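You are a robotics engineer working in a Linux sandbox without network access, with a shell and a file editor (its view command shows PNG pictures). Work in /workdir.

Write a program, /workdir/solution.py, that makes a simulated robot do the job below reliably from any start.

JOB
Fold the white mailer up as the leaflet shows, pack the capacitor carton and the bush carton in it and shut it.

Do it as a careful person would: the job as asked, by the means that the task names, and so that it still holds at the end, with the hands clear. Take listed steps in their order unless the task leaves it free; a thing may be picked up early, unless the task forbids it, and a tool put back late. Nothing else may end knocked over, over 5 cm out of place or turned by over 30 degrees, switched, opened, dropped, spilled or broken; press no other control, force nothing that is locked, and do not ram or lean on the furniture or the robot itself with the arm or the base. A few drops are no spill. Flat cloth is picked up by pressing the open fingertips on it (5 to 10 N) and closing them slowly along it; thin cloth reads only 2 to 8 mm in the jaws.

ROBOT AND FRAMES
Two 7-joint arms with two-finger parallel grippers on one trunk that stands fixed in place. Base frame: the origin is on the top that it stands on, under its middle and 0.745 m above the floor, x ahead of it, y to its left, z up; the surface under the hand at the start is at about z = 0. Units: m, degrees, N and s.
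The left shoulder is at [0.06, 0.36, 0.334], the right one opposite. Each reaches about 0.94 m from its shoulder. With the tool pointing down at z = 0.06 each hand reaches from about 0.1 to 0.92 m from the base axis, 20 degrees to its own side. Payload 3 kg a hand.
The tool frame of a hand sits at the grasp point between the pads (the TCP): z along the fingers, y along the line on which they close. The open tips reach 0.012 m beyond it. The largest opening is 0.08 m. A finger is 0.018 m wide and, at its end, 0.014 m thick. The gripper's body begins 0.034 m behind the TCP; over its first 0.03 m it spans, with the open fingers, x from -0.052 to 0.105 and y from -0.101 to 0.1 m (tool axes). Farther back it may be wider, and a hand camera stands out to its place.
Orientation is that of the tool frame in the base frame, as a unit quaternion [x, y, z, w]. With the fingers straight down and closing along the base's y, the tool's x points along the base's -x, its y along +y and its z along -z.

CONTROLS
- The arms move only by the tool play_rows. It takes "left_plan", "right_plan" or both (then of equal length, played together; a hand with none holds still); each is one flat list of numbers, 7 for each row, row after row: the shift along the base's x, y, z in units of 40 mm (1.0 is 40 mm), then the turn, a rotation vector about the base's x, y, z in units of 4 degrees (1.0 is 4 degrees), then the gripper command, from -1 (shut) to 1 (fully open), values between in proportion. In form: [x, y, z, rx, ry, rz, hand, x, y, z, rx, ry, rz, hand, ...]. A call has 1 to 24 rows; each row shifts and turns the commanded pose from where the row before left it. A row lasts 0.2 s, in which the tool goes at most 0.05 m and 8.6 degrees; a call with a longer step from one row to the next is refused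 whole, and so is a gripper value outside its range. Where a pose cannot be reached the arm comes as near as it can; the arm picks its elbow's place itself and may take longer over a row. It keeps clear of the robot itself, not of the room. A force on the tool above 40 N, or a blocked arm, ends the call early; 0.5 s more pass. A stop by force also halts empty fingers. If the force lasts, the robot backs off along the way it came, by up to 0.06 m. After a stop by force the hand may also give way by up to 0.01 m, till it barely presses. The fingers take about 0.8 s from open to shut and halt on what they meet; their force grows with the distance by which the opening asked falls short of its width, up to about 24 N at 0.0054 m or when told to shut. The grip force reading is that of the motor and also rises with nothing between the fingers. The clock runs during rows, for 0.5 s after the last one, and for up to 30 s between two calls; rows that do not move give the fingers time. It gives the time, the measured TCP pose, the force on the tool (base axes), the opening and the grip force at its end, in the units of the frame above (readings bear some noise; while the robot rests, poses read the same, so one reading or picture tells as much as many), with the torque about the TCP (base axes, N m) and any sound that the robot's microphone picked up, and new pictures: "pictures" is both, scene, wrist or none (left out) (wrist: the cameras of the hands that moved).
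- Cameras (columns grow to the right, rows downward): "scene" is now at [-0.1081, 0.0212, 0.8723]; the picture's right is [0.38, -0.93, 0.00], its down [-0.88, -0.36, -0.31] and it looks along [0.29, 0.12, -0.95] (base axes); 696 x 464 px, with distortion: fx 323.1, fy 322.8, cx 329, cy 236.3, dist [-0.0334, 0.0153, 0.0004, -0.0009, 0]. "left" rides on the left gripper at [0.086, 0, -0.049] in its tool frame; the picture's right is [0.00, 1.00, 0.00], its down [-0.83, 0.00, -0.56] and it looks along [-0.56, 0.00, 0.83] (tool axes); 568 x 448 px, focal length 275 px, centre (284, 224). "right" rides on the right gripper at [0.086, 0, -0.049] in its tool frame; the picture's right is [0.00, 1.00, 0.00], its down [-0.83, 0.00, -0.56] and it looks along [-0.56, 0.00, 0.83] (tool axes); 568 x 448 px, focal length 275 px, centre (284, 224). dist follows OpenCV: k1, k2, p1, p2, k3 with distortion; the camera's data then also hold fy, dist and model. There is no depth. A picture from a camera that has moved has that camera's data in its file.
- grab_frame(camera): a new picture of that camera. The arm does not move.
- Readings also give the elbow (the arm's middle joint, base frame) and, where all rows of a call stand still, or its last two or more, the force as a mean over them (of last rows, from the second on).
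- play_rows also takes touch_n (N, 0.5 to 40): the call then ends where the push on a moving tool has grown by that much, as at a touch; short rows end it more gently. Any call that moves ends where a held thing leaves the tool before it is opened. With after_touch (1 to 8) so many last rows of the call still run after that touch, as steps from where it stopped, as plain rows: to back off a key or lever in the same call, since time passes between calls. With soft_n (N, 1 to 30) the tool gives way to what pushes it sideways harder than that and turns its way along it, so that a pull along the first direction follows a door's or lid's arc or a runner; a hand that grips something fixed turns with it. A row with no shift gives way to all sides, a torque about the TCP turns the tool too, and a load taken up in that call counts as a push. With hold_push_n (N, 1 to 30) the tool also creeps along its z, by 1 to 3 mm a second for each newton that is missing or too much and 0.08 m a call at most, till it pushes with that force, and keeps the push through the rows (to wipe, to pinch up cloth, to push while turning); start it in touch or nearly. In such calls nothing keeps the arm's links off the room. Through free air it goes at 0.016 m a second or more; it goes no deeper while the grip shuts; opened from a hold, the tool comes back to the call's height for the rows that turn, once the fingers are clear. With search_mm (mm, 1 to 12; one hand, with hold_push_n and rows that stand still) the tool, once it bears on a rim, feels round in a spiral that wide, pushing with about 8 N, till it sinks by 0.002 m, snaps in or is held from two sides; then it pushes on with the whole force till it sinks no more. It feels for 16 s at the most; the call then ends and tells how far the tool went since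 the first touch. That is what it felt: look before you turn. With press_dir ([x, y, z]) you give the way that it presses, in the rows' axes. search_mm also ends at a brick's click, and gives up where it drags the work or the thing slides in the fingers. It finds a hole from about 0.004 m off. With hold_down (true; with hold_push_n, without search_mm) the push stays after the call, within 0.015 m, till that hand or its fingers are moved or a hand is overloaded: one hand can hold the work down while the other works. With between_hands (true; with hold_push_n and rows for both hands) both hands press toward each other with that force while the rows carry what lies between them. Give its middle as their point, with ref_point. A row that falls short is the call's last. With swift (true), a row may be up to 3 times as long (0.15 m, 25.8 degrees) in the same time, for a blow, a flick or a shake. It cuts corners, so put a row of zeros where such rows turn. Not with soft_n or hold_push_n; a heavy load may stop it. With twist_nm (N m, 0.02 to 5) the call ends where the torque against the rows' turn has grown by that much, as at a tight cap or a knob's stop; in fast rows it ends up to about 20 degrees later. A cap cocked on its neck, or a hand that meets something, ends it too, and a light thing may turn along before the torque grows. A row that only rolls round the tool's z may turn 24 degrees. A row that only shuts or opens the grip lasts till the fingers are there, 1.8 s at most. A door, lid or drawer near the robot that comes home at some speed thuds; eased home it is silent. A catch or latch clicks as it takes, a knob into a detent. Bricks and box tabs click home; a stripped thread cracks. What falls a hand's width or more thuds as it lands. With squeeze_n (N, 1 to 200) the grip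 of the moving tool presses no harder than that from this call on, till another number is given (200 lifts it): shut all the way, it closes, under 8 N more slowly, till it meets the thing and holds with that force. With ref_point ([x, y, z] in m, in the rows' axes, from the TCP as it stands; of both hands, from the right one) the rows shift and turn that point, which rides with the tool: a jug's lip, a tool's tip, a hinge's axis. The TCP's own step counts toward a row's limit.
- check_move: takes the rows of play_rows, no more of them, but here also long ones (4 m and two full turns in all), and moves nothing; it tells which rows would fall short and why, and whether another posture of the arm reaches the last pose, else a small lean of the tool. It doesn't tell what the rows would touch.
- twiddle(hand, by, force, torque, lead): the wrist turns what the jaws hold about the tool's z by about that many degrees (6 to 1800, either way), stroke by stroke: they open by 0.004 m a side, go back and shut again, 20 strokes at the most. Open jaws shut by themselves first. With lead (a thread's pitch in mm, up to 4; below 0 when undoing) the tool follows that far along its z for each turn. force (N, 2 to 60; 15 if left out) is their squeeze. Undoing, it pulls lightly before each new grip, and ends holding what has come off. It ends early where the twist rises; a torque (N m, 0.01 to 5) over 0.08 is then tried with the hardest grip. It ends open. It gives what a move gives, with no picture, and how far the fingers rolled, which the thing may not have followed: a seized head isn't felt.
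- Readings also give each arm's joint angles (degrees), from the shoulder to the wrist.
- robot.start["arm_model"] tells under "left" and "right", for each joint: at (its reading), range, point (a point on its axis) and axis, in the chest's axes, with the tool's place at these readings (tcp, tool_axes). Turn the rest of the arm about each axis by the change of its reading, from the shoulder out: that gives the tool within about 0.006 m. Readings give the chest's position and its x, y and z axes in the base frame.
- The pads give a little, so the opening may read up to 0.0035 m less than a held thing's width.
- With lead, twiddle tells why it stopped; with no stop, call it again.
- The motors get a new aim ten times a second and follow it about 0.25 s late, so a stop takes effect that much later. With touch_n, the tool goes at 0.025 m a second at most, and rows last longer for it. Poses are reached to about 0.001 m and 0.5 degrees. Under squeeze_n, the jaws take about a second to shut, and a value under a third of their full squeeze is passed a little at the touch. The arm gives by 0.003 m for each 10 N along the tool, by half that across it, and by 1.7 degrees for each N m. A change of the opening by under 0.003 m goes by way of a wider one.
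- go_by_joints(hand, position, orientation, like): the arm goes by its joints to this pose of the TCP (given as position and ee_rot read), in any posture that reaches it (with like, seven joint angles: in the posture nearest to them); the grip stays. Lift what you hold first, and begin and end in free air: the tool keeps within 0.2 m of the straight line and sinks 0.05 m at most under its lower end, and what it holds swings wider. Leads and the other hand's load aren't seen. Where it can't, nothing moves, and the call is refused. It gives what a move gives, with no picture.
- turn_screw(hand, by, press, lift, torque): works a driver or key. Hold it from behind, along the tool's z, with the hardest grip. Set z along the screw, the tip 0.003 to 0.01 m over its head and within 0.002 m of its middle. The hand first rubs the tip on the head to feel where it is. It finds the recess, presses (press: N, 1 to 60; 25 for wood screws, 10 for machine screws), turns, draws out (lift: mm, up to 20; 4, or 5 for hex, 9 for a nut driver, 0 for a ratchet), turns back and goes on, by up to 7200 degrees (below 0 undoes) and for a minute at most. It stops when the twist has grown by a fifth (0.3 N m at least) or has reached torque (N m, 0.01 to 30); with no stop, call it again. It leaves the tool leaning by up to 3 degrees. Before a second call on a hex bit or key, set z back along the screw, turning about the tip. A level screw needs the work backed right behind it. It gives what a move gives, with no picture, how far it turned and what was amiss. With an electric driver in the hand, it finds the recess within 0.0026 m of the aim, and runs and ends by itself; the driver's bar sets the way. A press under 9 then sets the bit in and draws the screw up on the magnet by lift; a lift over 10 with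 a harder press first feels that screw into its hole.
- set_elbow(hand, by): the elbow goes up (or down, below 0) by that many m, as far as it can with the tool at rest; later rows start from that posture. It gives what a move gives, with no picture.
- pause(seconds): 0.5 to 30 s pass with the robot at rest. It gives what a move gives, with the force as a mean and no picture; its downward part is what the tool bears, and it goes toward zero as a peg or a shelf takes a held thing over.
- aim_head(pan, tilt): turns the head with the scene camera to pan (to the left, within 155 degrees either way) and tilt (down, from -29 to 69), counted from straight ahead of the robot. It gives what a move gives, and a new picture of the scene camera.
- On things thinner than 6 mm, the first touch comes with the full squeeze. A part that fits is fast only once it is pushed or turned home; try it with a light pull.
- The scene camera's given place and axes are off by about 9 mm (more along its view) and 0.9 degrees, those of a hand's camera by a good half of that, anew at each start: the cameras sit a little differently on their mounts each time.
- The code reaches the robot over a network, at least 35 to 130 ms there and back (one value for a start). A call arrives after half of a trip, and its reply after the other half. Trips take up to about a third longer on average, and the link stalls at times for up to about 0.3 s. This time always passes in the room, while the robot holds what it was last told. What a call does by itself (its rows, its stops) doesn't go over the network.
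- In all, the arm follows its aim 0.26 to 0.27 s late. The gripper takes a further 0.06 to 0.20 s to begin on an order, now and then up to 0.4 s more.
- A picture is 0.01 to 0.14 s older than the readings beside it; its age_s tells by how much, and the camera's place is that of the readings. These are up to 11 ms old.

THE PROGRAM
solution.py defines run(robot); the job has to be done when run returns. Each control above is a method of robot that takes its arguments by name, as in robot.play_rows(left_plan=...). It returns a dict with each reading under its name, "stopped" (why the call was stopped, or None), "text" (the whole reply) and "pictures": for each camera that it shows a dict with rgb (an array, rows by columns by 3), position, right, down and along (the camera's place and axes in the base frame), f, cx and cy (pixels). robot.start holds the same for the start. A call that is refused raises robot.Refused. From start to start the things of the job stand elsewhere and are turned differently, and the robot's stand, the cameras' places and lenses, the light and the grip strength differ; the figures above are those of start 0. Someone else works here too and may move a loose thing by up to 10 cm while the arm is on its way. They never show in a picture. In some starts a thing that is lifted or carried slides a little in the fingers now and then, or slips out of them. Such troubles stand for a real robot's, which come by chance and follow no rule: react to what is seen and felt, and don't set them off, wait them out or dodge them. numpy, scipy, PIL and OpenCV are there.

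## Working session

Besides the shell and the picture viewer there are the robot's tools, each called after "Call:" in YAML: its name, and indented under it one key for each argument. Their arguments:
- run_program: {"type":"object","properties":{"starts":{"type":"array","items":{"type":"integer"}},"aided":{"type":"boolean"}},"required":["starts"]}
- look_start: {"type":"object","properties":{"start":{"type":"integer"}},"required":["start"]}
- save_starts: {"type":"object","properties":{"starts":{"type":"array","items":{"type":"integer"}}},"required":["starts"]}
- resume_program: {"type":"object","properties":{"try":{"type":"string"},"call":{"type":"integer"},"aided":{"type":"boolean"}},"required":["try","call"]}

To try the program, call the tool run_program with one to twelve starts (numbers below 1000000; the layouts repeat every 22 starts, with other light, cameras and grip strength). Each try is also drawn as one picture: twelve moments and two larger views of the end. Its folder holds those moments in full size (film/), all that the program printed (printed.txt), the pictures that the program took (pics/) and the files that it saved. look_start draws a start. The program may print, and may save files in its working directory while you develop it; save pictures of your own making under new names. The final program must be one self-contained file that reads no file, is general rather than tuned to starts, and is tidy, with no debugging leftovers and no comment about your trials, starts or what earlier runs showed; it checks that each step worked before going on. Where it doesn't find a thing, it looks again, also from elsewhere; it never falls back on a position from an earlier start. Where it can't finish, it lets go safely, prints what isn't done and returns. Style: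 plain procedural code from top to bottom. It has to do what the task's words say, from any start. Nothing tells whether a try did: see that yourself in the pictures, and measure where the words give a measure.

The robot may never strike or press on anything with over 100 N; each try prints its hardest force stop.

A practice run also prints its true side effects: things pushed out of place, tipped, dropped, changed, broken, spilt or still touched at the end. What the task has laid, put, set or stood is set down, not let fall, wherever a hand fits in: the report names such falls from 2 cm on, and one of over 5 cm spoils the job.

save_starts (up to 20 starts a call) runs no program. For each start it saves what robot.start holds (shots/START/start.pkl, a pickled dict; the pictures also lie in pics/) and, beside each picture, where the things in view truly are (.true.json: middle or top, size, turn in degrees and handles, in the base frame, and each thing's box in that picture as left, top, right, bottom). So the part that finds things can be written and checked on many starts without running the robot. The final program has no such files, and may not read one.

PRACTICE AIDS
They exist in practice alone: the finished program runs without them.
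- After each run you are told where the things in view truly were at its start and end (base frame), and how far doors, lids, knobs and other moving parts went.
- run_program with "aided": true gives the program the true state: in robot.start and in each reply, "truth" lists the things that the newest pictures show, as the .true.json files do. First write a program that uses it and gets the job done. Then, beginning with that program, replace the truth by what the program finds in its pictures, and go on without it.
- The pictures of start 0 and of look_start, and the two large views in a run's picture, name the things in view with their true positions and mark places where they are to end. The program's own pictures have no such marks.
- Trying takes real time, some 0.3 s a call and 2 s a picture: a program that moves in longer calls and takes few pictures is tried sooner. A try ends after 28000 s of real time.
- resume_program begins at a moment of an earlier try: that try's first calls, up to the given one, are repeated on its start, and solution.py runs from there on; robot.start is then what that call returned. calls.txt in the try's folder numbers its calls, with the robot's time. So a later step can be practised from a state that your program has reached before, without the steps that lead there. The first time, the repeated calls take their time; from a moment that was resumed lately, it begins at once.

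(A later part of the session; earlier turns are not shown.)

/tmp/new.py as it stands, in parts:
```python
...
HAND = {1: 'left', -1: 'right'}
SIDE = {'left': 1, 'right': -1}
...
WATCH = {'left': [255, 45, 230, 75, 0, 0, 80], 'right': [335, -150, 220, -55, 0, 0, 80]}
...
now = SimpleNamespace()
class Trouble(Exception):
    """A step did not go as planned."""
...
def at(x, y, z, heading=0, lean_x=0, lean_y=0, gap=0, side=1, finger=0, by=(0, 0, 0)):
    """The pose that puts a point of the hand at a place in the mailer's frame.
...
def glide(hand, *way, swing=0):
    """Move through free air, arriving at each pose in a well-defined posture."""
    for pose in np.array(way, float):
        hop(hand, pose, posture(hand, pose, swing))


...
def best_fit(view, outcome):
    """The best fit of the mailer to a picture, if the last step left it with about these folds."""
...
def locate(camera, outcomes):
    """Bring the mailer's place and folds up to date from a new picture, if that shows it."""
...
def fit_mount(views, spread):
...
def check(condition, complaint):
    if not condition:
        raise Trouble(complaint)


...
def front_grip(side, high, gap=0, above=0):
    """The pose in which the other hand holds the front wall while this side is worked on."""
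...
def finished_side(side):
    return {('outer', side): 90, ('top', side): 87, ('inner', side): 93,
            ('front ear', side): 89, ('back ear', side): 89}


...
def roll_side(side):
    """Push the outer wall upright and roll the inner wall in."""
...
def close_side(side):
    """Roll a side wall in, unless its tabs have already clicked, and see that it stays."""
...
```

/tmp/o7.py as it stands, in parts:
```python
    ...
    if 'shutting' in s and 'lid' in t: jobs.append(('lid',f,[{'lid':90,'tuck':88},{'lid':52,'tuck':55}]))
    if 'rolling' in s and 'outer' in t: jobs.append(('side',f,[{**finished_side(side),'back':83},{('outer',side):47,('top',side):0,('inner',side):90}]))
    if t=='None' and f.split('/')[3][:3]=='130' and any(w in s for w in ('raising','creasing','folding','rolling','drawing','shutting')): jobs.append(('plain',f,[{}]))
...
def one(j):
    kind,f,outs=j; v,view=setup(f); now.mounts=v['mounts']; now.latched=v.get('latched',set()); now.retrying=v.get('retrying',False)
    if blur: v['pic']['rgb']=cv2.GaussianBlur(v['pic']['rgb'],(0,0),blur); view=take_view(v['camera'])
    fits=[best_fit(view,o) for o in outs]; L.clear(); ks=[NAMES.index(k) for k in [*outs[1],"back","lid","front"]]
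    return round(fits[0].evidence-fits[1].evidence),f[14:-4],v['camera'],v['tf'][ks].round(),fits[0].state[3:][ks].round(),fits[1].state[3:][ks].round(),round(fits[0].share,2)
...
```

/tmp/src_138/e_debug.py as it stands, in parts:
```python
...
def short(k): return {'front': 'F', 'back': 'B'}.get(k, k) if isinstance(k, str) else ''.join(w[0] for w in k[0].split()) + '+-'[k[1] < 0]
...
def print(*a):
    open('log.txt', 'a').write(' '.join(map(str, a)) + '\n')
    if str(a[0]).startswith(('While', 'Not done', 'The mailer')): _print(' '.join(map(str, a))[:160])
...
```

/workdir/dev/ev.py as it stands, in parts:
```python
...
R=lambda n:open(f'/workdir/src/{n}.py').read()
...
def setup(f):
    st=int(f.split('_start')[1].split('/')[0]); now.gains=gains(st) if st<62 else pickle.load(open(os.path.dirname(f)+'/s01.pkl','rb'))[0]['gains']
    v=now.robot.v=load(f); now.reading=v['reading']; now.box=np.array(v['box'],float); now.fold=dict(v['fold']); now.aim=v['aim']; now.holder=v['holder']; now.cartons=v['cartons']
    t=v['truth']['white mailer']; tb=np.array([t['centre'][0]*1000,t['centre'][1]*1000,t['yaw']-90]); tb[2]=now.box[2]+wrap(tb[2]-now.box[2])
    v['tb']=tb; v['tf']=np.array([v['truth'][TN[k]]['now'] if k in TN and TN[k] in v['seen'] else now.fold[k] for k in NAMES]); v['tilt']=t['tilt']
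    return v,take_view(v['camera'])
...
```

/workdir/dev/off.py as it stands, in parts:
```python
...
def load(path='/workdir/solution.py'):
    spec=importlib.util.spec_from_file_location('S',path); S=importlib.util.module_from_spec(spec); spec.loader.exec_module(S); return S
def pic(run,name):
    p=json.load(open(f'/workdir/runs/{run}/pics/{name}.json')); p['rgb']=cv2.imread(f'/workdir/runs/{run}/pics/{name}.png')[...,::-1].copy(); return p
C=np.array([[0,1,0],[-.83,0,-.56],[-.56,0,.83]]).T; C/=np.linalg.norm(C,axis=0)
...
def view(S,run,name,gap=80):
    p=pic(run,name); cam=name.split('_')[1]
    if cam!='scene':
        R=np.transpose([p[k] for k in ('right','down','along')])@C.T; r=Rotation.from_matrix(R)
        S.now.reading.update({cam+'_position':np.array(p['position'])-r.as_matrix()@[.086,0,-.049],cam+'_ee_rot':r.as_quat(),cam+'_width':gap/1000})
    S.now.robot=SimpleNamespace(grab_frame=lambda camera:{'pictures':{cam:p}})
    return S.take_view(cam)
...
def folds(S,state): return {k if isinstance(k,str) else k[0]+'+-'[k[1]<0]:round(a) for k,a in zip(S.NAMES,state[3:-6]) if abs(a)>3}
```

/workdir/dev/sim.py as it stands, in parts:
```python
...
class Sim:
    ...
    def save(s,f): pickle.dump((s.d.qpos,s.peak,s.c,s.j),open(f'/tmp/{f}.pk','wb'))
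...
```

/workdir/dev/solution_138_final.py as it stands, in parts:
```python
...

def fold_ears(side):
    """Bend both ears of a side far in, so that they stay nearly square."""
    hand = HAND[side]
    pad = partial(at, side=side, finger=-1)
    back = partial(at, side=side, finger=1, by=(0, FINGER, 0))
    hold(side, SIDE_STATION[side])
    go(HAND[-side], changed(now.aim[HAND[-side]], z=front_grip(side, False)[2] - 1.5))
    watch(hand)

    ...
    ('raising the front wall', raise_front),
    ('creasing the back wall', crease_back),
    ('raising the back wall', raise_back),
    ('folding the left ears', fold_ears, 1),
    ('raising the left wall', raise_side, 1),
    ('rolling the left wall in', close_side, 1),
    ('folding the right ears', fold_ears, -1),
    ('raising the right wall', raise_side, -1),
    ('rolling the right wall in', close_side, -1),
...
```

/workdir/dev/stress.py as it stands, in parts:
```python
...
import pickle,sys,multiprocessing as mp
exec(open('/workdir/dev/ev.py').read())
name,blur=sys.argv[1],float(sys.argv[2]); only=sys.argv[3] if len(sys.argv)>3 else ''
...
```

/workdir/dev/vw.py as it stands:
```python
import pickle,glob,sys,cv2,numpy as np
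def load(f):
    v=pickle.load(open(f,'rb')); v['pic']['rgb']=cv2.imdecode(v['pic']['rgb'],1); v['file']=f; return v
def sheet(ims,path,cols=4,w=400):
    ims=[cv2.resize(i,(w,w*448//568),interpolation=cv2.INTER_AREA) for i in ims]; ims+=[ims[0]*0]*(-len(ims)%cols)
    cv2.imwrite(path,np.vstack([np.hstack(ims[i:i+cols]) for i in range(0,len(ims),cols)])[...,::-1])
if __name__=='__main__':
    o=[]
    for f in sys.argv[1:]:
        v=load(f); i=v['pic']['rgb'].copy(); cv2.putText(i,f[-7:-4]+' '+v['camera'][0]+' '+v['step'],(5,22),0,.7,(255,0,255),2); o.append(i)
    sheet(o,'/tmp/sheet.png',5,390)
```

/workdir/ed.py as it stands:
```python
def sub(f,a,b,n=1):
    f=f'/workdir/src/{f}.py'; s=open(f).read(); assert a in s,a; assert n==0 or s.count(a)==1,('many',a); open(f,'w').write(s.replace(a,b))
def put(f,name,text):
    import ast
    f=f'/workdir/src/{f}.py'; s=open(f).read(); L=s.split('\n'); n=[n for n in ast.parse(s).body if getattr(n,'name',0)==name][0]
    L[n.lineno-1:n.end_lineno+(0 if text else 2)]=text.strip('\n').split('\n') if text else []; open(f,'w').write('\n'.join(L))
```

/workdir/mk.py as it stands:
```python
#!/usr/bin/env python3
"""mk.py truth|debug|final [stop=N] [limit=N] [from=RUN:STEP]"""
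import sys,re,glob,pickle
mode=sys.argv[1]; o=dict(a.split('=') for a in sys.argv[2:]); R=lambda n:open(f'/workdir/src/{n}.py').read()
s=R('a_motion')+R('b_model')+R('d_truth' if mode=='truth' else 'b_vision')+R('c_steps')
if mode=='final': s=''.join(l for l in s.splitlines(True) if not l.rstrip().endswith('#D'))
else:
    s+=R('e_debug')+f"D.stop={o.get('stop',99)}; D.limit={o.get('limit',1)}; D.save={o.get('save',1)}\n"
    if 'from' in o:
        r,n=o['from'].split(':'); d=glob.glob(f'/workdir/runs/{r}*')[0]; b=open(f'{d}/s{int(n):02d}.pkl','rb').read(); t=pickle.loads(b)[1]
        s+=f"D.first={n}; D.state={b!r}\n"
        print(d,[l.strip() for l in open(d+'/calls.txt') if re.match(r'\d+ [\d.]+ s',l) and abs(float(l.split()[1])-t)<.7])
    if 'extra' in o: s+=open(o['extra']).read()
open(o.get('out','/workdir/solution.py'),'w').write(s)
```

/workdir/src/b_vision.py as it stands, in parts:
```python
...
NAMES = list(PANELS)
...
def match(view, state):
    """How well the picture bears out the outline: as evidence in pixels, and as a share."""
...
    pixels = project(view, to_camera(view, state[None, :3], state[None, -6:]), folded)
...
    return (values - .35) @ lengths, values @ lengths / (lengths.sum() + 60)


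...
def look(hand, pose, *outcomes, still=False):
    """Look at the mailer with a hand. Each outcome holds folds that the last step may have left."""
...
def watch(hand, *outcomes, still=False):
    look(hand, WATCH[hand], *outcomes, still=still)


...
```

View /tmp/m.png

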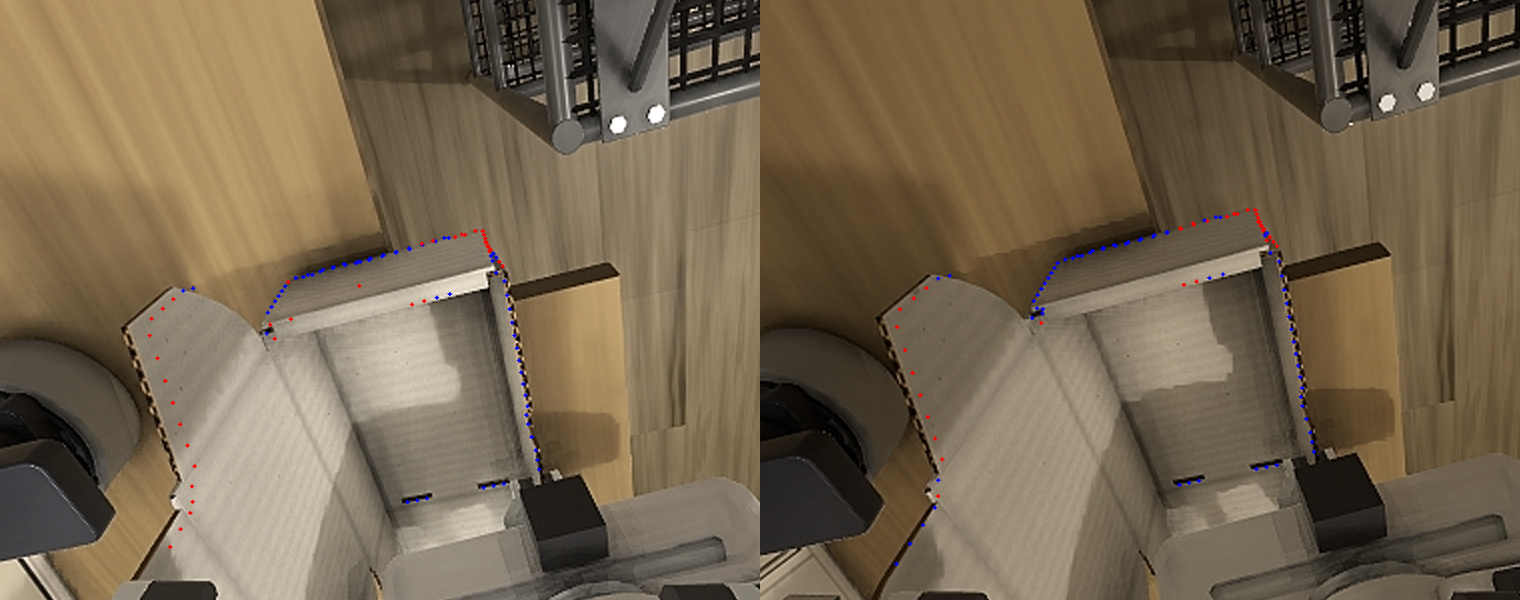

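```bash
cd /workdir && sed -i "s/\[{\*\*finished_side(side),'back':83},/[{('outer',side):90,('top',side):87,('inner',side):93},/" /tmp/o7.py && sed -i "s/^    fits=\[best_fit/    now.fold.update({**finished_side(list(outs[0])[0][1]),'back':84}); fits=[best_fit/" /tmp/o7.py && timeout 100 python3 /tmp/o7.py 0; echo; timeout 100 python3 /tmp/o7.py 1; grep -n -v "s play_rows$\|s go_by_joints$\|grab_frame$\|check_move$\|pause$" runs/138_start73/calls.txt | head; ls runs/138_start73/pics | grep png | tail -32 | tr '\n' ' '; grep -n "ears = \|def close_side" -A14 src/c_steps.py
```

```text
0 127_start6/v050 left [90. 88. 91. 84. -1. 86.] [90. 87. 93. 84. -3. 88.] [47. -0. 90. 84. -3. 88.] 0.55
47 130_start29/v034 left [90. 87. 93. 84.  0. 85.] [ 89.  87. 100.  84.  -1.  85.] [79.  0. 90. 84. -1. 85.] 0.65
48 130_start40/v041 right [90. 87. 92. 84. -1. 86.] [ 88.  87. 102.  84.  -6.  86.] [48.  0. 90. 85. -6. 86.] 0.58
50 130_start36/v043 left [90. 87. 93. 83.  0. 85.] [ 90.  87. 100.  84.  -1.  84.] [79.  0. 90. 83. -1. 85.] 0.62
61 130_start28/v040 left [90. 87. 93. 83.  0. 85.] [ 91.  87. 101.  86.  -4.  83.] [78.  0. 90. 85. -5. 84.] 0.66
83 127_start6/v049 right [90. 88. 91. 84. -1. 86.] [ 88.  87. 101.  85.  -2.  86.] [52.  0. 90. 84. -3. 87.] 0.44
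0 127_start6/v050 left [90. 88. 91. 84. -1. 86.] [90. 87. 93. 84. -3. 88.] [47. -0. 90. 84. -3. 88.] 0.55
102 128_start25/v042 left [90. 87. 93. 83.  1. 85.] [ 89.  87. 100.  87.  -5.  84.] [51. -0. 89. 89. -2. 92.] 0.55
94 128_start25/v049 right [90. 86. 93. 83. -1. 86.] [ 88.  87. 102.  84.  -2.  85.] [51.  0. 90. 84. -3. 85.] 0.58

0 127_start6/v050 left [90. 88. 91. 84. -1. 86.] [90. 87. 93. 84. -3. 88.] [47. -0. 90. 84. -3. 88.] 0.46
39 130_start40/v041 right [90. 87. 92. 84. -1. 86.] [ 88.  87. 101.  84.  -6.  86.] [48.  0. 90. 85. -6. 86.] 0.5
48 127_start6/v049 right [90. 88. 91. 84. -1. 86.] [ 86.  87. 102.  84.  -2.  86.] [49.  0. 90. 84. -3. 86.] 0.34
56 130_start29/v034 left [90. 87. 93. 84.  0. 85.] [ 89.  87. 100.  84.  -2.  85.] [74.  0. 90. 84. -1. 85.] 0.6
57 127_start7/v034 left [90. 87. 93. 84.  0. 85.] [ 90.  87. 100.  84.  -2.  84.] [80.  0. 90. 84. -2. 85.] 0.65
48 127_start6/v049 right [90. 88. 91. 84. -1. 86.] [ 86.  87. 102.  84.  -2.  86.] [49.  0. 90. 84. -3. 86.] 0.34
59 130_start26/v049 right [90. 88. 91. 84. -1. 86.] [ 89.  87. 101.  85.  -5.  85.] [48.  0. 90. 84. -5. 85.] 0.45
0 127_start6/v050 left [90. 88. 91. 84. -1. 86.] [90. 87. 93. 84. -3. 88.] [47. -0. 90. 84. -3. 88.] 0.46
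71 128_start25/v049 right [90. 86. 93. 83. -1. 86.] [ 88.  87. 101.  84.  -2.  85.] [50.  0. 90. 83. -3. 86.] 0.48
399_right.png 431_right.png 433_right.png 457_right.png 467_left.png 488_right.png 489_right.png 495_right.png 498_right.png 529_right.png 532_right.png 533_right.png 540_right.png 543_right.png 575_right.png 581_left.png 591_right.png 604_right.png 614_left.png 624_right.png 637_right.png 644_right.png 655_left.png 669_left.png 672_left.png 690_left.png 697_left.png 700_right.png 713_right.png 720_right.png 722_right.png 734_right.png 392:    ears = [('front ear', side), ('back ear', side)]
393-    watch(hand, dict.fromkeys(ears, 80))
394-    check(min(now.fold[ear] for ear in ears) > 65, 'an ear does not stay in')
395-
396-
397-def look_at_side(side, *outcomes):
398-    look(HAND[side], at(15, 120, 150, 20, gap=80, side=side), *outcomes)
399-
400-
401-def raise_side(side):
402-    """Curl the inner wall up by its edge, grip it, and pull the outer wall up with it."""
403-    def on_edge(angle, off):
404-        radius = 65.5 + off
405-        return at(27, 147.5 + radius * cosd(angle), radius * sind(angle), 90, 11, angle / 12,
406-                  side=side, by=(-9, FINGER, 0))
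--
518:def close_side(side):
519-    """Roll a side wall in, unless its tabs have already clicked, and see that it stays."""
520-    if now.fold['top', side] < 60:
521-        roll_side(side)
522-    sprung = {('outer', side): 47, ('top', side): 0, ('inner', side): 90}
523-    watch(HAND[side], {**finished_side(side), 'back': 83}, sprung)
524-    if now.fold['outer', side] < 75 or now.fold['top', side] < 60:
525-        now.fold.update(sprung)
526-        raise Trouble('the tabs did not catch')
527-    now.fold.update(finished_side(side))
528-    now.latched.update(finished_side(side))
529-
530-
531-# ---------------------------------------------------------------- cartons
532-
```

```bash
cd /workdir && cat > /tmp/p.py <<'E'
from ed import *
sub('c_steps','''    watch(hand, dict.fromkeys(ears, 80))
    check(min(now.fold[ear] for ear in ears) > 65, 'an ear does not stay in')


def look_at_side(side, *outcomes):
    look(HAND[side], at(15, 120, 150, 20, gap=80, side=side), *outcomes)
''','''    check(seen_folded(side, dict.fromkeys(ears, 65), dict.fromkeys(ears, 80)),
          'an ear does not stay in')
''')
sub('c_steps','''def fold_ears(side):''','''def look_at_side(side, *outcomes):
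    look(HAND[side], at(15, 120, 150, 20, gap=80, side=side), *outcomes)


def seen_folded(side, least, *outcomes):
    """Whether folds of a side have these angles at least, seen from above or else from beside."""
    def folded():
        return all(now.fold[name] > angle for name, angle in least.items())

    watch(HAND[side], *outcomes)
    if not folded():
        look_at_side(side, *outcomes)
        glide(HAND[side], WATCH[HAND[side]])
    return folded()


def fold_ears(side):''')
put('c_steps','close_side','''def close_side(side):
    """Roll a side wall in, unless its tabs have already clicked, and see that it stays."""
    if now.fold['top', side] < 60:
        roll_side(side)
    now.fold['back'] = 84
    wall = [('outer', side), ('top', side), ('inner', side)]
    least, caught, sprung = [dict(zip(wall, angles))
                             for angles in ((75, 60), (90, 87, 93), (47, 0, 90))]
    if not seen_folded(side, least, caught, sprung):
        now.fold.update(sprung)
        raise Trouble('the tabs did not catch')
    now.fold.update(finished_side(side))
    now.latched.update(finished_side(side))
''')
E
python3 /tmp/p.py; python3 - <<'E'
from PIL import Image
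ims=[Image.open(f'runs/138_start73/pics/{n}.png') for n in ['591_right','604_right','614_left','624_right','637_right','644_right']]
w,h=ims[0].size
W=Image.new('RGB',(3*w,2*h))
for i,m in enumerate(ims): W.paste(m,((i%3)*w,(i//3)*h))
W.thumbnail((1400,1000)); W.save('/tmp/m.png')
E
grep -n grab runs/138_start73/calls.txt | tail -19 | tr '\n' ' '
```

```text
494:494 763.2 s grab_frame 525:525 808.9 s grab_frame 531:531 816.8 s grab_frame 541:541 830.9 s grab_frame 553:553 854.0 s grab_frame 563:563 865.8 s grab_frame 573:573 880.9 s grab_frame 585:585 905.1 s grab_frame 592:592 915.3 s grab_frame 602:602 930.2 s grab_frame 616:616 955.9 s grab_frame 619:619 959.4 s grab_frame 636:636 984.0 s grab_frame 643:643 1020.5 s grab_frame 646:646 1023.4 s grab_frame 658:658 1043.4 s grab_frame 665:665 1057.7 s grab_frame 667:667 1058.9 s grab_frame 678:678 1097.6 s grab_frame 
```

View /tmp/m.png

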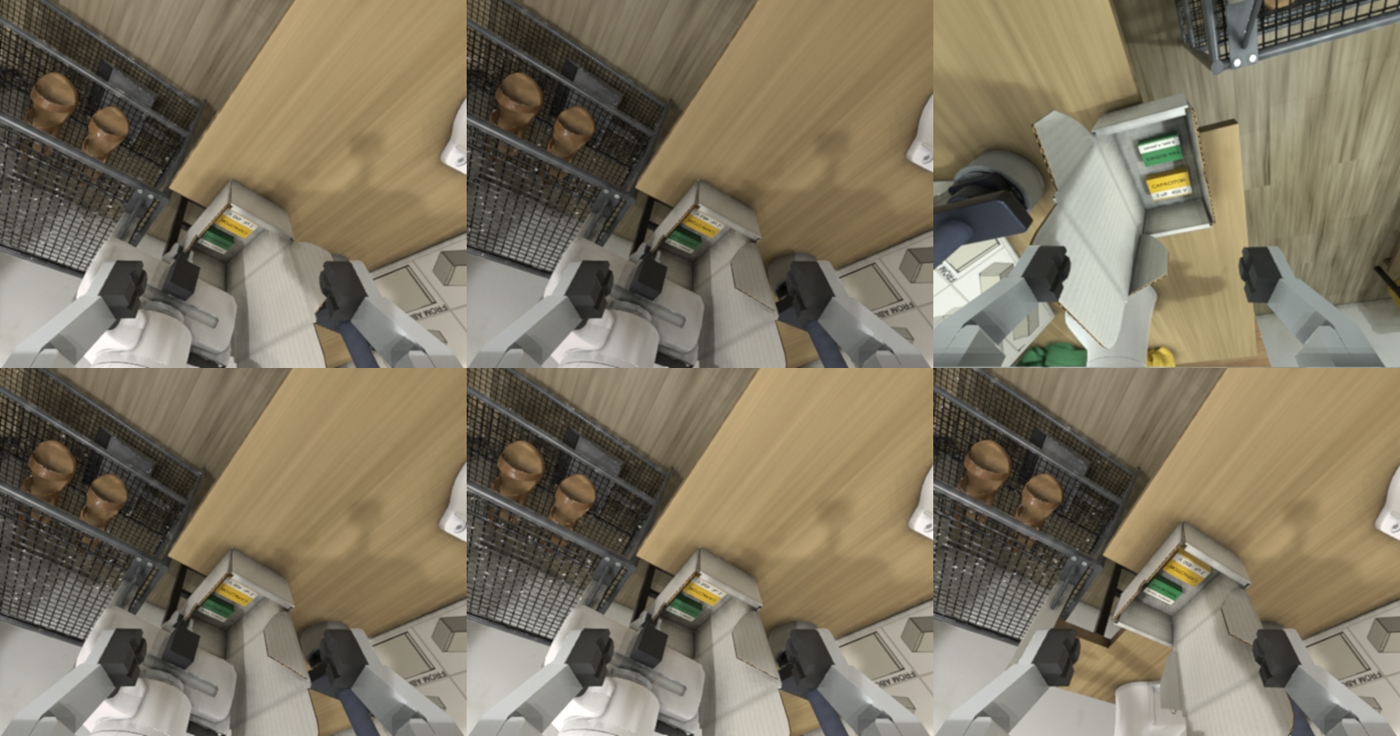

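```bash
cd /workdir && ./mk.py final out=/tmp/new.py && ls runs/138_start73/pics | grep png | head -32 | tr '\n' ' '; cat > /tmp/o9.py <<'E'
from dev.off import *
import os
run='138_start73'; names=sorted(f[:-4] for f in os.listdir(f'/workdir/runs/{run}/pics') if f.endswith('png'))
i=max(k for k,nm in enumerate(names[:40]) if 'scene' in nm); cal=names[i-4:i]; print(cal)
for path in ('/workdir/dev/solution_138_final.py','/tmp/new.py'):
    S=load(path); setup(S,run); n=S.now; n.box=np.array([185.,-112,0])
    vs=[view(S,run,k) for k in cal]; S.locate('right',[]); S.fit_mount(vs[:3],20); print(n.box,n.mounts['right'])
    n.box=np.array([228.,18,0]); n.fold.update({**S.finished_side(1),**S.finished_side(-1)},front=84,back=84); n.latched={*S.finished_side(1),*S.finished_side(-1)}
    n.holder=(-1,True); put(S,'left',S.front_grip(-1,True,3))
    for nm,o in (('591_right',{}),('604_right',{('wing',-1):99}),('637_right',{('wing',-1):99})):
        v=view(S,run,nm); f=S.best_fit(v,o); S.locate('right',[o]); print(nm,round(f.share,2),n.box,{k:a for k,a in folds(S,f.state).items() if k in ('back','lid','wing-')})
E
python3 /tmp/o9.py
```

```text
000_left.png 000_right.png 000_scene.png 014_scene.png 016_right.png 017_scene.png 018_left.png 019_right.png 020_scene.png 021_left.png 029_left.png 035_left.png 037_left.png 038_left.png 041_left.png 058_left.png 083_left.png 092_right.png 098_right.png 101_right.png 102_right.png 106_scene.png 109_left.png 113_left.png 130_left.png 149_left.png 155_left.png 176_left.png 180_left.png 227_left.png 230_right.png 244_left.png ['092_right', '098_right', '101_right', '102_right']
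[ 186.1 -112.7    0. ] [ 0.1 -2.1 -0.5 -0.3 -0.2 -0.1]
591_right 0.67 [229.1  18.2   0.1] {'back': 83}
604_right 0.64 [228.4  18.2  -0.2] {'back': 85, 'wing-': 99}
637_right 0.6 [227.9  17.9  -0.2] {'back': 84, 'wing-': 99}
[ 186.1 -112.7    0. ] [ 0.1 -2.1 -0.5 -0.3 -0.2 -0.1]
591_right 0.68 [229.1  18.2   0.1] {'back': 83}
604_right 0.7 [228.6  18.7  -0.2] {'back': 86, 'wing-': 102}
637_right 0.66 [228.   18.5  -0.3] {'back': 86, 'wing-': 102}
```

```bash
cd /workdir && head -n -2 /tmp/o9.py > /tmp/o10.py && cat >> /tmp/o10.py <<'E'
    base=dict(n.fold); r=[]
    for back,lid in ((83,0),(85,-2),(86,-4),(88,-6),(84,-3),(82,2),(90,-8),(85,0)):
        n.fold=dict(base,back=back,lid=lid); n.box=np.array([228.,18,0])
        view(S,run,'591_right'); S.locate('right',[{}]); view(S,run,'604_right'); S.locate('right',[{('wing',-1):99}]); r.append(tuple(round(n.fold[k]) for k in ('back','lid',('wing',-1))))
    print(r)
E
python3 /tmp/o10.py; python3 - <<'E'
import pickle,numpy as np
exec(open('/workdir/dev/ev.py').read())
for nm in ('old_1.0','e_1.0','e_0.0'):
    out=pickle.load(open(f'/tmp/stress_{nm}.pkl','rb')); print(nm)
    import collections; R=collections.defaultdict(list)
    for o in out:
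        for k in o['tag']:
            if 'rolling' not in o['step']: R[o['step'],short(k),o['tag'][k]].append((o['state'][3+NAMES.index(k)],o['tf'][NAMES.index(k)]))
    for k,a in R.items():
        if any(w in k[0] for w in ('wing','front','tuck','raising the l','raising the r','creasing')): a=np.array(a); print('  ',*k,'est',a[:,0].min().round(),a[:,0].max().round(),'true',a[:,1].min().round(),a[:,1].max().round())
E
```

```text
['092_right', '098_right', '101_right', '102_right']
[ 186.1 -112.7    0. ] [ 0.1 -2.1 -0.5 -0.3 -0.2 -0.1]
[(85, 3, 99), (85, 2, 99), (88, -2, 101), (89, -3, 101), (85, 3, 54), (85, 3, 100), (90, -5, 100), (84, 4, 54)]
[ 186.1 -112.7    0. ] [ 0.1 -2.1 -0.5 -0.3 -0.2 -0.1]
[(86, 0, 102), (87, -1, 102), (88, -2, 102), (89, -3, 101), (87, -1, 102), (86, 2, 102), (90, -5, 100), (87, 0, 102)]
old_1.0
   raising the front wall F 73 est 43.0 76.0 true 73.0 75.0
   creasing the back wall B 6 est 4.0 6.0 true 12.0 13.0
   raising the left wall o+ 43 est 38.0 46.0 true -0.0 44.0
   raising the left wall i+ 30 est 29.0 38.0 true 30.0 38.0
   raising the right wall o- 43 est 37.0 45.0 true 0.0 44.0
   raising the right wall i- 30 est 26.0 38.0 true 26.0 38.0
   folding the right wing w- 99 est 55.0 104.0 true -0.0 99.0
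   folding the left wing w+ 99 est 99.0 105.0 true -5.0 99.0
   folding the tuck flap tuck 58 est 57.0 65.0 true 57.0 61.0
   creasing the lid lid 44 est 44.0 47.0 true 47.0 49.0
   creasing the lid lid 34 est 33.0 35.0 true 32.0 35.0
e_1.0
   raising the front wall F 73 est 74.0 76.0 true 73.0 75.0
   creasing the back wall B 6 est 4.0 6.0 true 12.0 13.0
   raising the left wall o+ 43 est 38.0 46.0 true -0.0 44.0
   raising the left wall i+ 30 est 29.0 38.0 true 30.0 38.0
   raising the right wall o- 43 est 37.0 45.0 true 0.0 44.0
   raising the right wall i- 30 est 26.0 38.0 true 26.0 38.0
   folding the right wing w- 99 est 100.0 104.0 true -0.0 99.0
   folding the left wing w+ 99 est 99.0 105.0 true -5.0 99.0
   folding the tuck flap tuck 58 est 57.0 65.0 true 57.0 61.0
   creasing the lid lid 44 est 45.0 46.0 true 47.0 49.0
   creasing the lid lid 34 est 33.0 35.0 true 32.0 35.0
e_0.0
   raising the front wall F 73 est 74.0 76.0 true 73.0 75.0
   creasing the back wall B 6 est 4.0 6.0 true 12.0 13.0
   raising the left wall o+ 43 est 38.0 46.0 true -0.0 44.0
   raising the left wall i+ 30 est 30.0 38.0 true 30.0 38.0
   raising the right wall o- 43 est 36.0 44.0 true 0.0 44.0
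   raising the right wall i- 30 est 26.0 38.0 true 26.0 38.0
   folding the right wing w- 99 est 101.0 104.0 true -0.0 99.0
   folding the left wing w+ 99 est 100.0 106.0 true -5.0 99.0
   folding the tuck flap tuck 58 est 57.0 64.0 true 57.0 61.0
   creasing the lid lid 44 est 44.0 47.0 true 47.0 49.0
   creasing the lid lid 34 est 33.0 35.0 true 32.0 35.0
```

```bash
cd /workdir && cat > /tmp/x2.py <<'E'
_watch = watch
def watch(hand, *outcomes, still=False):
    _watch(hand, *outcomes, still=still)
    if __import__('sys')._getframe(1).f_code.co_name == 'seen_folded':
        if len(outcomes) > 1: now.fold.update(outcomes[1])
        else: now.fold['front ear', SIDE[hand]] = 14.
E
./mk.py debug from=130_start29:8 stop=14 extra=/tmp/x2.py
```

```text
/workdir/runs/130_start29 ['195 323.9 s go_by_joints', '196 324.0 s grab_frame']
```

Call:
resume_program:
  try: "130_start29"
  call: 196
  aided: true

```text
start 29: the program ran to its end; ended at 708 s after 241 calls; force stops 0; side effects: spares mailer front is still touched; picture: runs/139_start29/film.png
truly, at the start (base frame, m): white mailer middle [0.199, -0.273, 0.002], turned 80.0 degrees; capacitor carton middle [0.285, -0.654, 0.009], turned 165.0 degrees; white mailer inside top [0.195, -0.273, 0.003], turned 80.0 degrees; bush carton middle [0.132, -0.67, 0.009], turned 44.0 degrees; yellow t-shirt middle [-0.011, -0.708, 0.032], its own corners (two of the hem, then the upper outer ends) [[0.01, -0.765, 0.001], [-0.037, -0.715, 0.001], [-0.001, -0.602, 0.004], [0.025, -0.68, 0.001]], the middle of its top edge [0.022, -0.693, 0.059], 18% lying open; white mailer right front ear middle [0.297, -0.182, 0.002], turned to -0.0 degrees (shut 90.0, open 0.0); white mailer right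 inner wall middle [0.232, -0.093, 0.002], turned to 0.0 degrees (shut 90.0, open 0.0); patterned pencil case middle [0.746, 0.217, -0.017], turned -90.0 degrees; white mailer right wall top middle [0.226, -0.125, 0.002], turned to 0.0 degrees (shut 90.0, open 0.0); white mailer left inner wall middle [0.166, -0.454, 0.002], turned to 0.0 degrees (shut 90.0, open 0.0); white mailer right outer wall middle [0.22, -0.157, 0.002], turned to -0.0 degrees (shut 90.0, open 0.0); green shorts middle [-0.301, -0.664, 0.031], its own corners (two of the hem, then the upper outer ends) [[-0.338, -0.633, 0.001], [-0.375, -0.73, 0.002], [-0.184, -0.73, 0.002], [-0.259, -0.611, 0.002]], the middle of its top edge [-0.2, -0.578, 0.001], 22% lying open
truly, at the end (base frame, m): white mailer middle [0.197, 0.031, 0.002], turned 106.0 degrees; capacitor carton middle [0.285, -0.654, 0.009], turned 165.0 degrees; white mailer inside top [0.193, 0.03, 0.003], turned 106.0 degrees; bush carton middle [0.132, -0.67, 0.009], turned 44.0 degrees; white mailer right front ear middle [0.204, 0.122, 0.031], turned to 89.4 degrees (shut 90.0, open 0.0); white mailer right inner wall middle [0.174, 0.11, 0.032], turned to 94.1 degrees (shut 90.0, open 0.0); white mailer right outer wall middle [0.172, 0.117, 0.031], turned to 89.5 degrees (shut 90.0, open 0.0); white mailer right wall top middle [0.173, 0.114, 0.061], turned to 85.1 degrees (shut 90.0, open 0.0); white mailer front wall middle [0.249, 0.046, 0.031], turned to 85.6 degrees (shut 90.0, open 0.0); white mailer right back ear middle [0.142, 0.104, 0.032], turned to 89.4 degrees (shut 90.0, open 0.0); white mailer back wall middle [0.143, 0.016, 0.031], turned to 83.7 degrees (shut 90.0, open 0.0); white mailer right lid wing middle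 [0.106, 0.108, 0.111], turned to -0.5 degrees (shut 90.0, open 0.0); white mailer left front ear middle [0.25, -0.042, 0.031], turned to 89.4 degrees (shut 90.0, open 0.0); white mailer lid middle [0.134, 0.014, 0.111], turned to -1.1 degrees (shut 90.0, open 0.0); white mailer left inner wall middle [0.219, -0.047, 0.032], turned to 92.9 degrees (shut 90.0, open 0.0); white mailer left wall top middle [0.22, -0.051, 0.061], turned to 86.4 degrees (shut 90.0, open 0.0)
truly, parts that move: white mailer right front ear turns from 90 (shut) to 0 (open) degrees: -0 at the start, -0 to 154.7 on the way, 89.4 at the end; white mailer right inner wall turns from 90 (shut) to 0 (open) degrees: 0 at the start, 0 to 128 on the way, 94.1 at the end; white mailer right wall top turns from 90 (shut) to 0 (open) degrees: 0 at the start, -1.6 to 86.5 on the way, 85.1 at the end; white mailer left inner wall turns from 90 (shut) to 0 (open) degrees: 0 at the start, 0 to 128.4 on the way, 92.9 at the end; white mailer right outer wall turns from 90 (shut) to 0 (open) degrees: -0 at the start, -0 to 90.5 on the way, 89.5 at the end; white mailer left wall top turns from 90 (shut) to 0 (open) degrees: 0 at the start, -2.1 to 87.6 on the way, 86.4 at the end; white mailer left front ear turns from 90 (shut) to 0 (open) degrees: -0 at the start, -0 to 159.2 on the way, 89.4 at the end; white mailer left outer wall turns from 90 (shut) to 0 (open) degrees: -0 at the start, -0 to 90.4 on the way, 89.5 at the end
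```

```bash
cd /workdir; grep -E "^[0-9]+ |  v[0-9]+|While|!!" runs/139_start29/log.txt | cut -c1-150; ./mk.py final && awk 'length>100' solution.py; grep -n "debug\|show(\|open(\|pickle\|truth" solution.py; python3 -c "import solution"; python3 -m pyflakes solution.py 2>&1 | head -5; diff dev/solution_138_final.py solution.py
```

```text
8 folding the left ears t 325.2 box [239.6 -97.3  10.9]
9 raising the left wall t 394.4 box [235.3 -94.3  12.1]
10 rolling the left wall in t 452.8 box [ 236.9 -111.     8.1]
   !! ['heard: click, click']
11 folding the right ears t 513.1 box [230.1 -44.7   0. ]
   !! ['the right forearm leant on something, up to 25 N']
   !! ['the right forearm leant on something, up to 12 N']
12 raising the right wall t 602.0 box [198.5  32.2  16. ]
13 rolling the right wall in t 659.5 box [198.7  32.3  16.2]
   !! ['heard: click, click']
14 packing the capacitor carton t 708.4 box [197.2  32.3  15.9]
python3.13: No module named pyflakes
560c560
<     """The outline on the faces turned to the camera, flat and folded, and which of it stands out.
---
>     """The outline on the faces turned to the camera: flat, folded, where bare, and where shown.
562c562
<     An edge stands out where no card lies behind it, or where its dark cut face shows.
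---
>     An edge is bare where no card lies behind it; elsewhere it only shows by its dark cut face.
573,575c573,576
<     return flat, folded, (np.where(hinge, bare & ~inside & (folds[:, hinge] > 50), bare | cut_shows)
<                           & (first_hit(points, matrix @ frames, SLABS) > 1)
<                           & (first_hit(points, robot[None], view.blocks) > 1))
---
>     shown = (np.where(hinge, bare & ~inside & (folds[:, hinge] > 50), bare | cut_shows)
>              & (first_hit(points, matrix @ frames, SLABS) > 1)
>              & (first_hit(points, robot[None], view.blocks) > 1))
>     return flat, folded, bare, shown
586c587
< def agreement(view, pixels, blur):
---
> def agreement(view, pixels, blur, bare=True):
587a589,591
>     def drop(offset):
>         return -(sample(slopes(view, blur), pixels[..., 0, :] + offset * normals) * normals).sum(-1)
> 
589,590c593,596
<     offsets = np.array([-1.5, 0, 1.5] if blur < 1 else [0])[:, None, None, None]
<     steps = -(sample(slopes(view, blur), pixels[..., 0, :] + offsets * normals) * normals).sum(-1)
---
>     face_shows = np.clip(depths + blur - 1.2, 0, 1)
>     steps = np.max([drop(offset) for offset in ((-1.5, 0, 1.5) if blur < 1 else (0,))], axis=0)
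>     if not np.all(bare):    # beyond a dark cut face, the card behind it is light again
>         steps += np.maximum(0, -np.minimum(drop(1.5), drop(3))) * face_shows * ~bare
592c598
<     return (np.clip(steps.max(0), -.2, 1) - .8 * wood * np.clip(depths + blur - 1.2, 0, 1),
---
>     return (np.clip(steps, -.2, 1) - .8 * wood * face_shows,
607c613
<     _, folded, shown = visible_edges(unobstructed, now.box, folds[None])
---
>     _, folded, _, shown = visible_edges(unobstructed, now.box, folds[None])
633,634c639,641
<         _, folded, shown = visible_edges(view, box, tries, chosen)
<         values, lengths = agreement(view, project(view, to_camera(view, box[None]), folded), .5)
---
>         _, folded, bare, shown = visible_edges(view, box, tries, chosen)
>         pixels = project(view, to_camera(view, box[None]), folded)
>         values, lengths = agreement(view, pixels, .5, bare)
661c668
<             flat, _, shown = visible_edges(view, state[:3], state[None, 3:-6])
---
>             flat, _, _, shown = visible_edges(view, state[:3], state[None, 3:-6])
677c684
<     _, folded, shown = visible_edges(view, state[:3], state[None, 3:-6])
---
>     _, folded, bare, shown = visible_edges(view, state[:3], state[None, 3:-6])
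679c686
<     values, lengths = [part[shown] for part in agreement(view, pixels, .5)]
---
>     values, lengths = [part[shown] for part in agreement(view, pixels, .5, bare)]
1251a1259,1274
> def look_at_side(side, *outcomes):
>     look(HAND[side], at(15, 120, 150, 20, gap=80, side=side), *outcomes)
> 
> 
> def seen_folded(side, least, *outcomes):
>     """Whether folds of a side have these angles at least, seen from above or else from beside."""
>     def folded():
>         return all(now.fold[name] > angle for name, angle in least.items())
> 
>     watch(HAND[side], *outcomes)
>     if not folded():
>         look_at_side(side, *outcomes)
>         glide(HAND[side], WATCH[HAND[side]])
>     return folded()
> 
> 
1284,1289c1307,1308
<     watch(hand, dict.fromkeys(ears, 80))
<     check(min(now.fold[ear] for ear in ears) > 65, 'an ear does not stay in')
< 
< 
< def look_at_side(side, *outcomes):
<     look(HAND[side], at(15, 120, 150, 20, gap=80, side=side), *outcomes)
---
>     check(seen_folded(side, dict.fromkeys(ears, 65), dict.fromkeys(ears, 80)),
>           'an ear does not stay in')
1405,1407c1424,1428
<     sprung = {('outer', side): 47, ('top', side): 0, ('inner', side): 90}
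<     watch(HAND[side], {**finished_side(side), 'back': 83}, sprung)
<     if now.fold['outer', side] < 75 or now.fold['top', side] < 60:
---
>     now.fold['back'] = 84
>     wall = [('outer', side), ('top', side), ('inner', side)]
>     least, caught, sprung = [dict(zip(wall, angles))
>                              for angles in ((75, 60), (90, 87, 93), (47, 0, 90))]
>     if not seen_folded(side, least, caught, sprung):
```

```bash
cd /workdir && sed -n '/^11 /,/^12 /p' runs/139_start29/log.txt | cut -c1-170; grep -E "^ +v[0-9]+" runs/139_start29/log.txt | cut -c1-130; grep -c "leant" runs/130_*/log.txt | tr '\n' ' '; grep -h -B3 "leant" runs/130_start29/log.txt | cut -c1-150; python3 - <<'E'
import re
T=open('/workdir/runs/139_start29/texts.txt').read().split('====')
for i,t in enumerate(T):
    if 'leant' in t:
        for u in T[i-2:i+1]: print([l for l in u.split('\n') if re.match(r'time|right_(pos|joint|elb)|left_(pos|joint)',l)])
E
```

```text
11 folding the right ears t 513.1 box [230.1 -44.7   0. ]
 v10l m0.69/332 e[0.1 0.6 0.2] p1
  held l 54,66,26 F -1,0,1 w3  @198,32,16 t0 J 27,13,17,171,-23,-6,-8 
 v11r m0.88/429 e[ 1.2 -0.1 -0.1] p1
   !! ['the right forearm leant on something, up to 25 N']
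  front ear r 33,-109,23 F -1,-0,-0 w80 fe-=159 @198,32,16 t0 J 41,15,14,163,9,-1,-150 
   !! ['the right forearm leant on something, up to 12 N']
  back ear 1 r -19,-71,30 F 0,-0,0 w36 fe-=82 be-=84 @198,32,16 t0 J -1,23,50,163,-13,6,-130 
  back ear 2 r -39,-103,31 F 0,-1,-1 w80 be-=155 @197,32,15 t0 J 27,13,31,159,18,28,-147 
 v12r m0.85/415 e[ 1.2 -0.9 -0.1] p1 fe-=83/82 be-=82/79
 v13r m0.88/615 e[0.5 0.2 0. ] p1 fe-=83/82 be-=81/79
12 raising the right wall t 602.0 box [198.5  32.2  16. ]
 v1r m0.84/570 e[ 0.8 -0.5 -0.3] p2
 v2l m0.81/491 e[0.4 2.1 0.1] p1
 v3l m0.73/429 e[-0.4 2.5 0.1] p2 fe+=82/80 be+=76/74
 v4l m0.80/537 e[-0.7 1.7 0.1] p3 fe+=83/80 be+=76/74
 v5l m0.80/536 e[-0.8 1.4 -0. ] p1
 v6l m0.81/536 e[-0.1 1.  0.1] p1 o+=41/40 i+=30/30
 v7l m0.80/523 e[-1.1 0.6 -0.2] p2
 v8l m0.66/263 e[-0.9 1.1 0.1] p1 o+=90/-1 t+=87/-1 i+=100/94
 v8l m0.37/37 e[0.9 0.6 0.4] p1 o+=61/-1 t+=-0/-1 i+=90/94
 v9l m0.83/476 e[-0.9 1.3 0. ] p1 o+=91/90 t+=87/86 i+=100/94
 v9l m0.76/393 e[-0.9 0.7 -0.1] p1 o+=89/90 t+=-0/86 i+=90/94
 v10l m0.69/332 e[0.1 0.6 0.2] p1
 v11r m0.88/429 e[ 1.2 -0.1 -0.1] p1
 v12r m0.85/415 e[ 1.2 -0.9 -0.1] p1 fe-=83/82 be-=82/79
 v13r m0.88/615 e[0.5 0.2 0. ] p1 fe-=83/82 be-=81/79
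 v14r m0.87/610 e[ 0.7 -0.4 0. ] p0
 v15r m0.88/585 e[0.7 0.3 0.2] p1 o-=43/42 i-=37/38
 v16r m0.88/592 e[0. 1. 0.] p1
 v17r m0.75/245 e[ 0.5 1.3 -0.1] p1 o-=89/-1 t-=87/86 i-=102/93
 v17r m0.59/140 e[0.8 2. 0.2] p1 o-=76/-1 t-=0/86 i-=90/93
 v18r m0.86/460 e[ 0.2 1.3 -0.1] p1 o-=90/90 t-=87/86 i-=100/93
 v18r m0.70/320 e[ 0.1 1.8 -0.1] p1 o-=89/90 t-=0/86 i-=91/93
runs/130_start26/log.txt:0 runs/130_start28/log.txt:2 runs/130_start29/log.txt:0 runs/130_start33/log.txt:0 runs/130_start34/log.txt:0 runs/130_start36/log.txt:0 runs/130_start40/log.txt:0 runs/130_start41/log.txt:0 runs/130_start42/log.txt:0 runs/130_start44/log.txt:0 runs/130_start49/log.txt:0 runs/130_start60/log.txt:0 ['time_s: 554.3', 'left_position: [0.2329, 0.1115, 0.0374]', 'left_joint angles: [27.6, 13.0, 16.3, 171.2, -22.5, -6.5, -8.1]', 'right_position: [0.3102, -0.0821, 0.0921]', 'right_joint angles: [50.6, 3.0, -3.8, 162.5, -10.4, 11.3, -145.8]', 'right_elbow: [0.1266, -0.2879, 0.6463]']
['time_s: 555.5', 'left_position: [0.2329, 0.1114, 0.0374]', 'left_joint angles: [27.5, 13.0, 16.4, 171.1, -22.6, -6.4, -8.0]', 'right_position: [0.3103, -0.082, 0.0428]', 'right_joint angles: [58.3, 14.6, -8.5, 160.5, 1.9, 2.0, -154.7]', 'right_elbow: [0.1531, -0.2312, 0.6186]']
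['time_s: 559.7', 'left_position: [0.2329, 0.1121, 0.0372]', 'left_joint angles: [27.5, 13.0, 16.3, 171.2, -22.6, -6.4, -8.1]', 'right_position: [0.2613, -0.0661, 0.0351]', 'right_joint angles: [41.0, 15.4, 14.3, 162.9, 9.1, -1.1, -150.4]', 'right_elbow: [0.1674, -0.2392, 0.6195]']
['time_s: 555.5', 'left_position: [0.2329, 0.1114, 0.0374]', 'left_joint angles: [27.5, 13.0, 16.4, 171.1, -22.6, -6.4, -8.0]', 'right_position: [0.3103, -0.082, 0.0428]', 'right_joint angles: [58.3, 14.6, -8.5, 160.5, 1.9, 2.0, -154.7]', 'right_elbow: [0.1531, -0.2312, 0.6186]']
['time_s: 559.7', 'left_position: [0.2329, 0.1121, 0.0372]', 'left_joint angles: [27.5, 13.0, 16.3, 171.2, -22.6, -6.4, -8.1]', 'right_position: [0.2613, -0.0661, 0.0351]', 'right_joint angles: [41.0, 15.4, 14.3, 162.9, 9.1, -1.1, -150.4]', 'right_elbow: [0.1674, -0.2392, 0.6195]']
['time_s: 561.5', 'left_position: [0.2328, 0.1113, 0.0374]', 'left_joint angles: [27.6, 13.1, 16.3, 171.1, -22.5, -6.4, -8.1]', 'right_position: [0.2651, -0.1344, 0.0924]', 'right_joint angles: [50.6, -5.3, -3.2, 172.8, -0.7, 12.5, -147.8]', 'right_elbow: [0.0964, -0.3192, 0.6523]']
```

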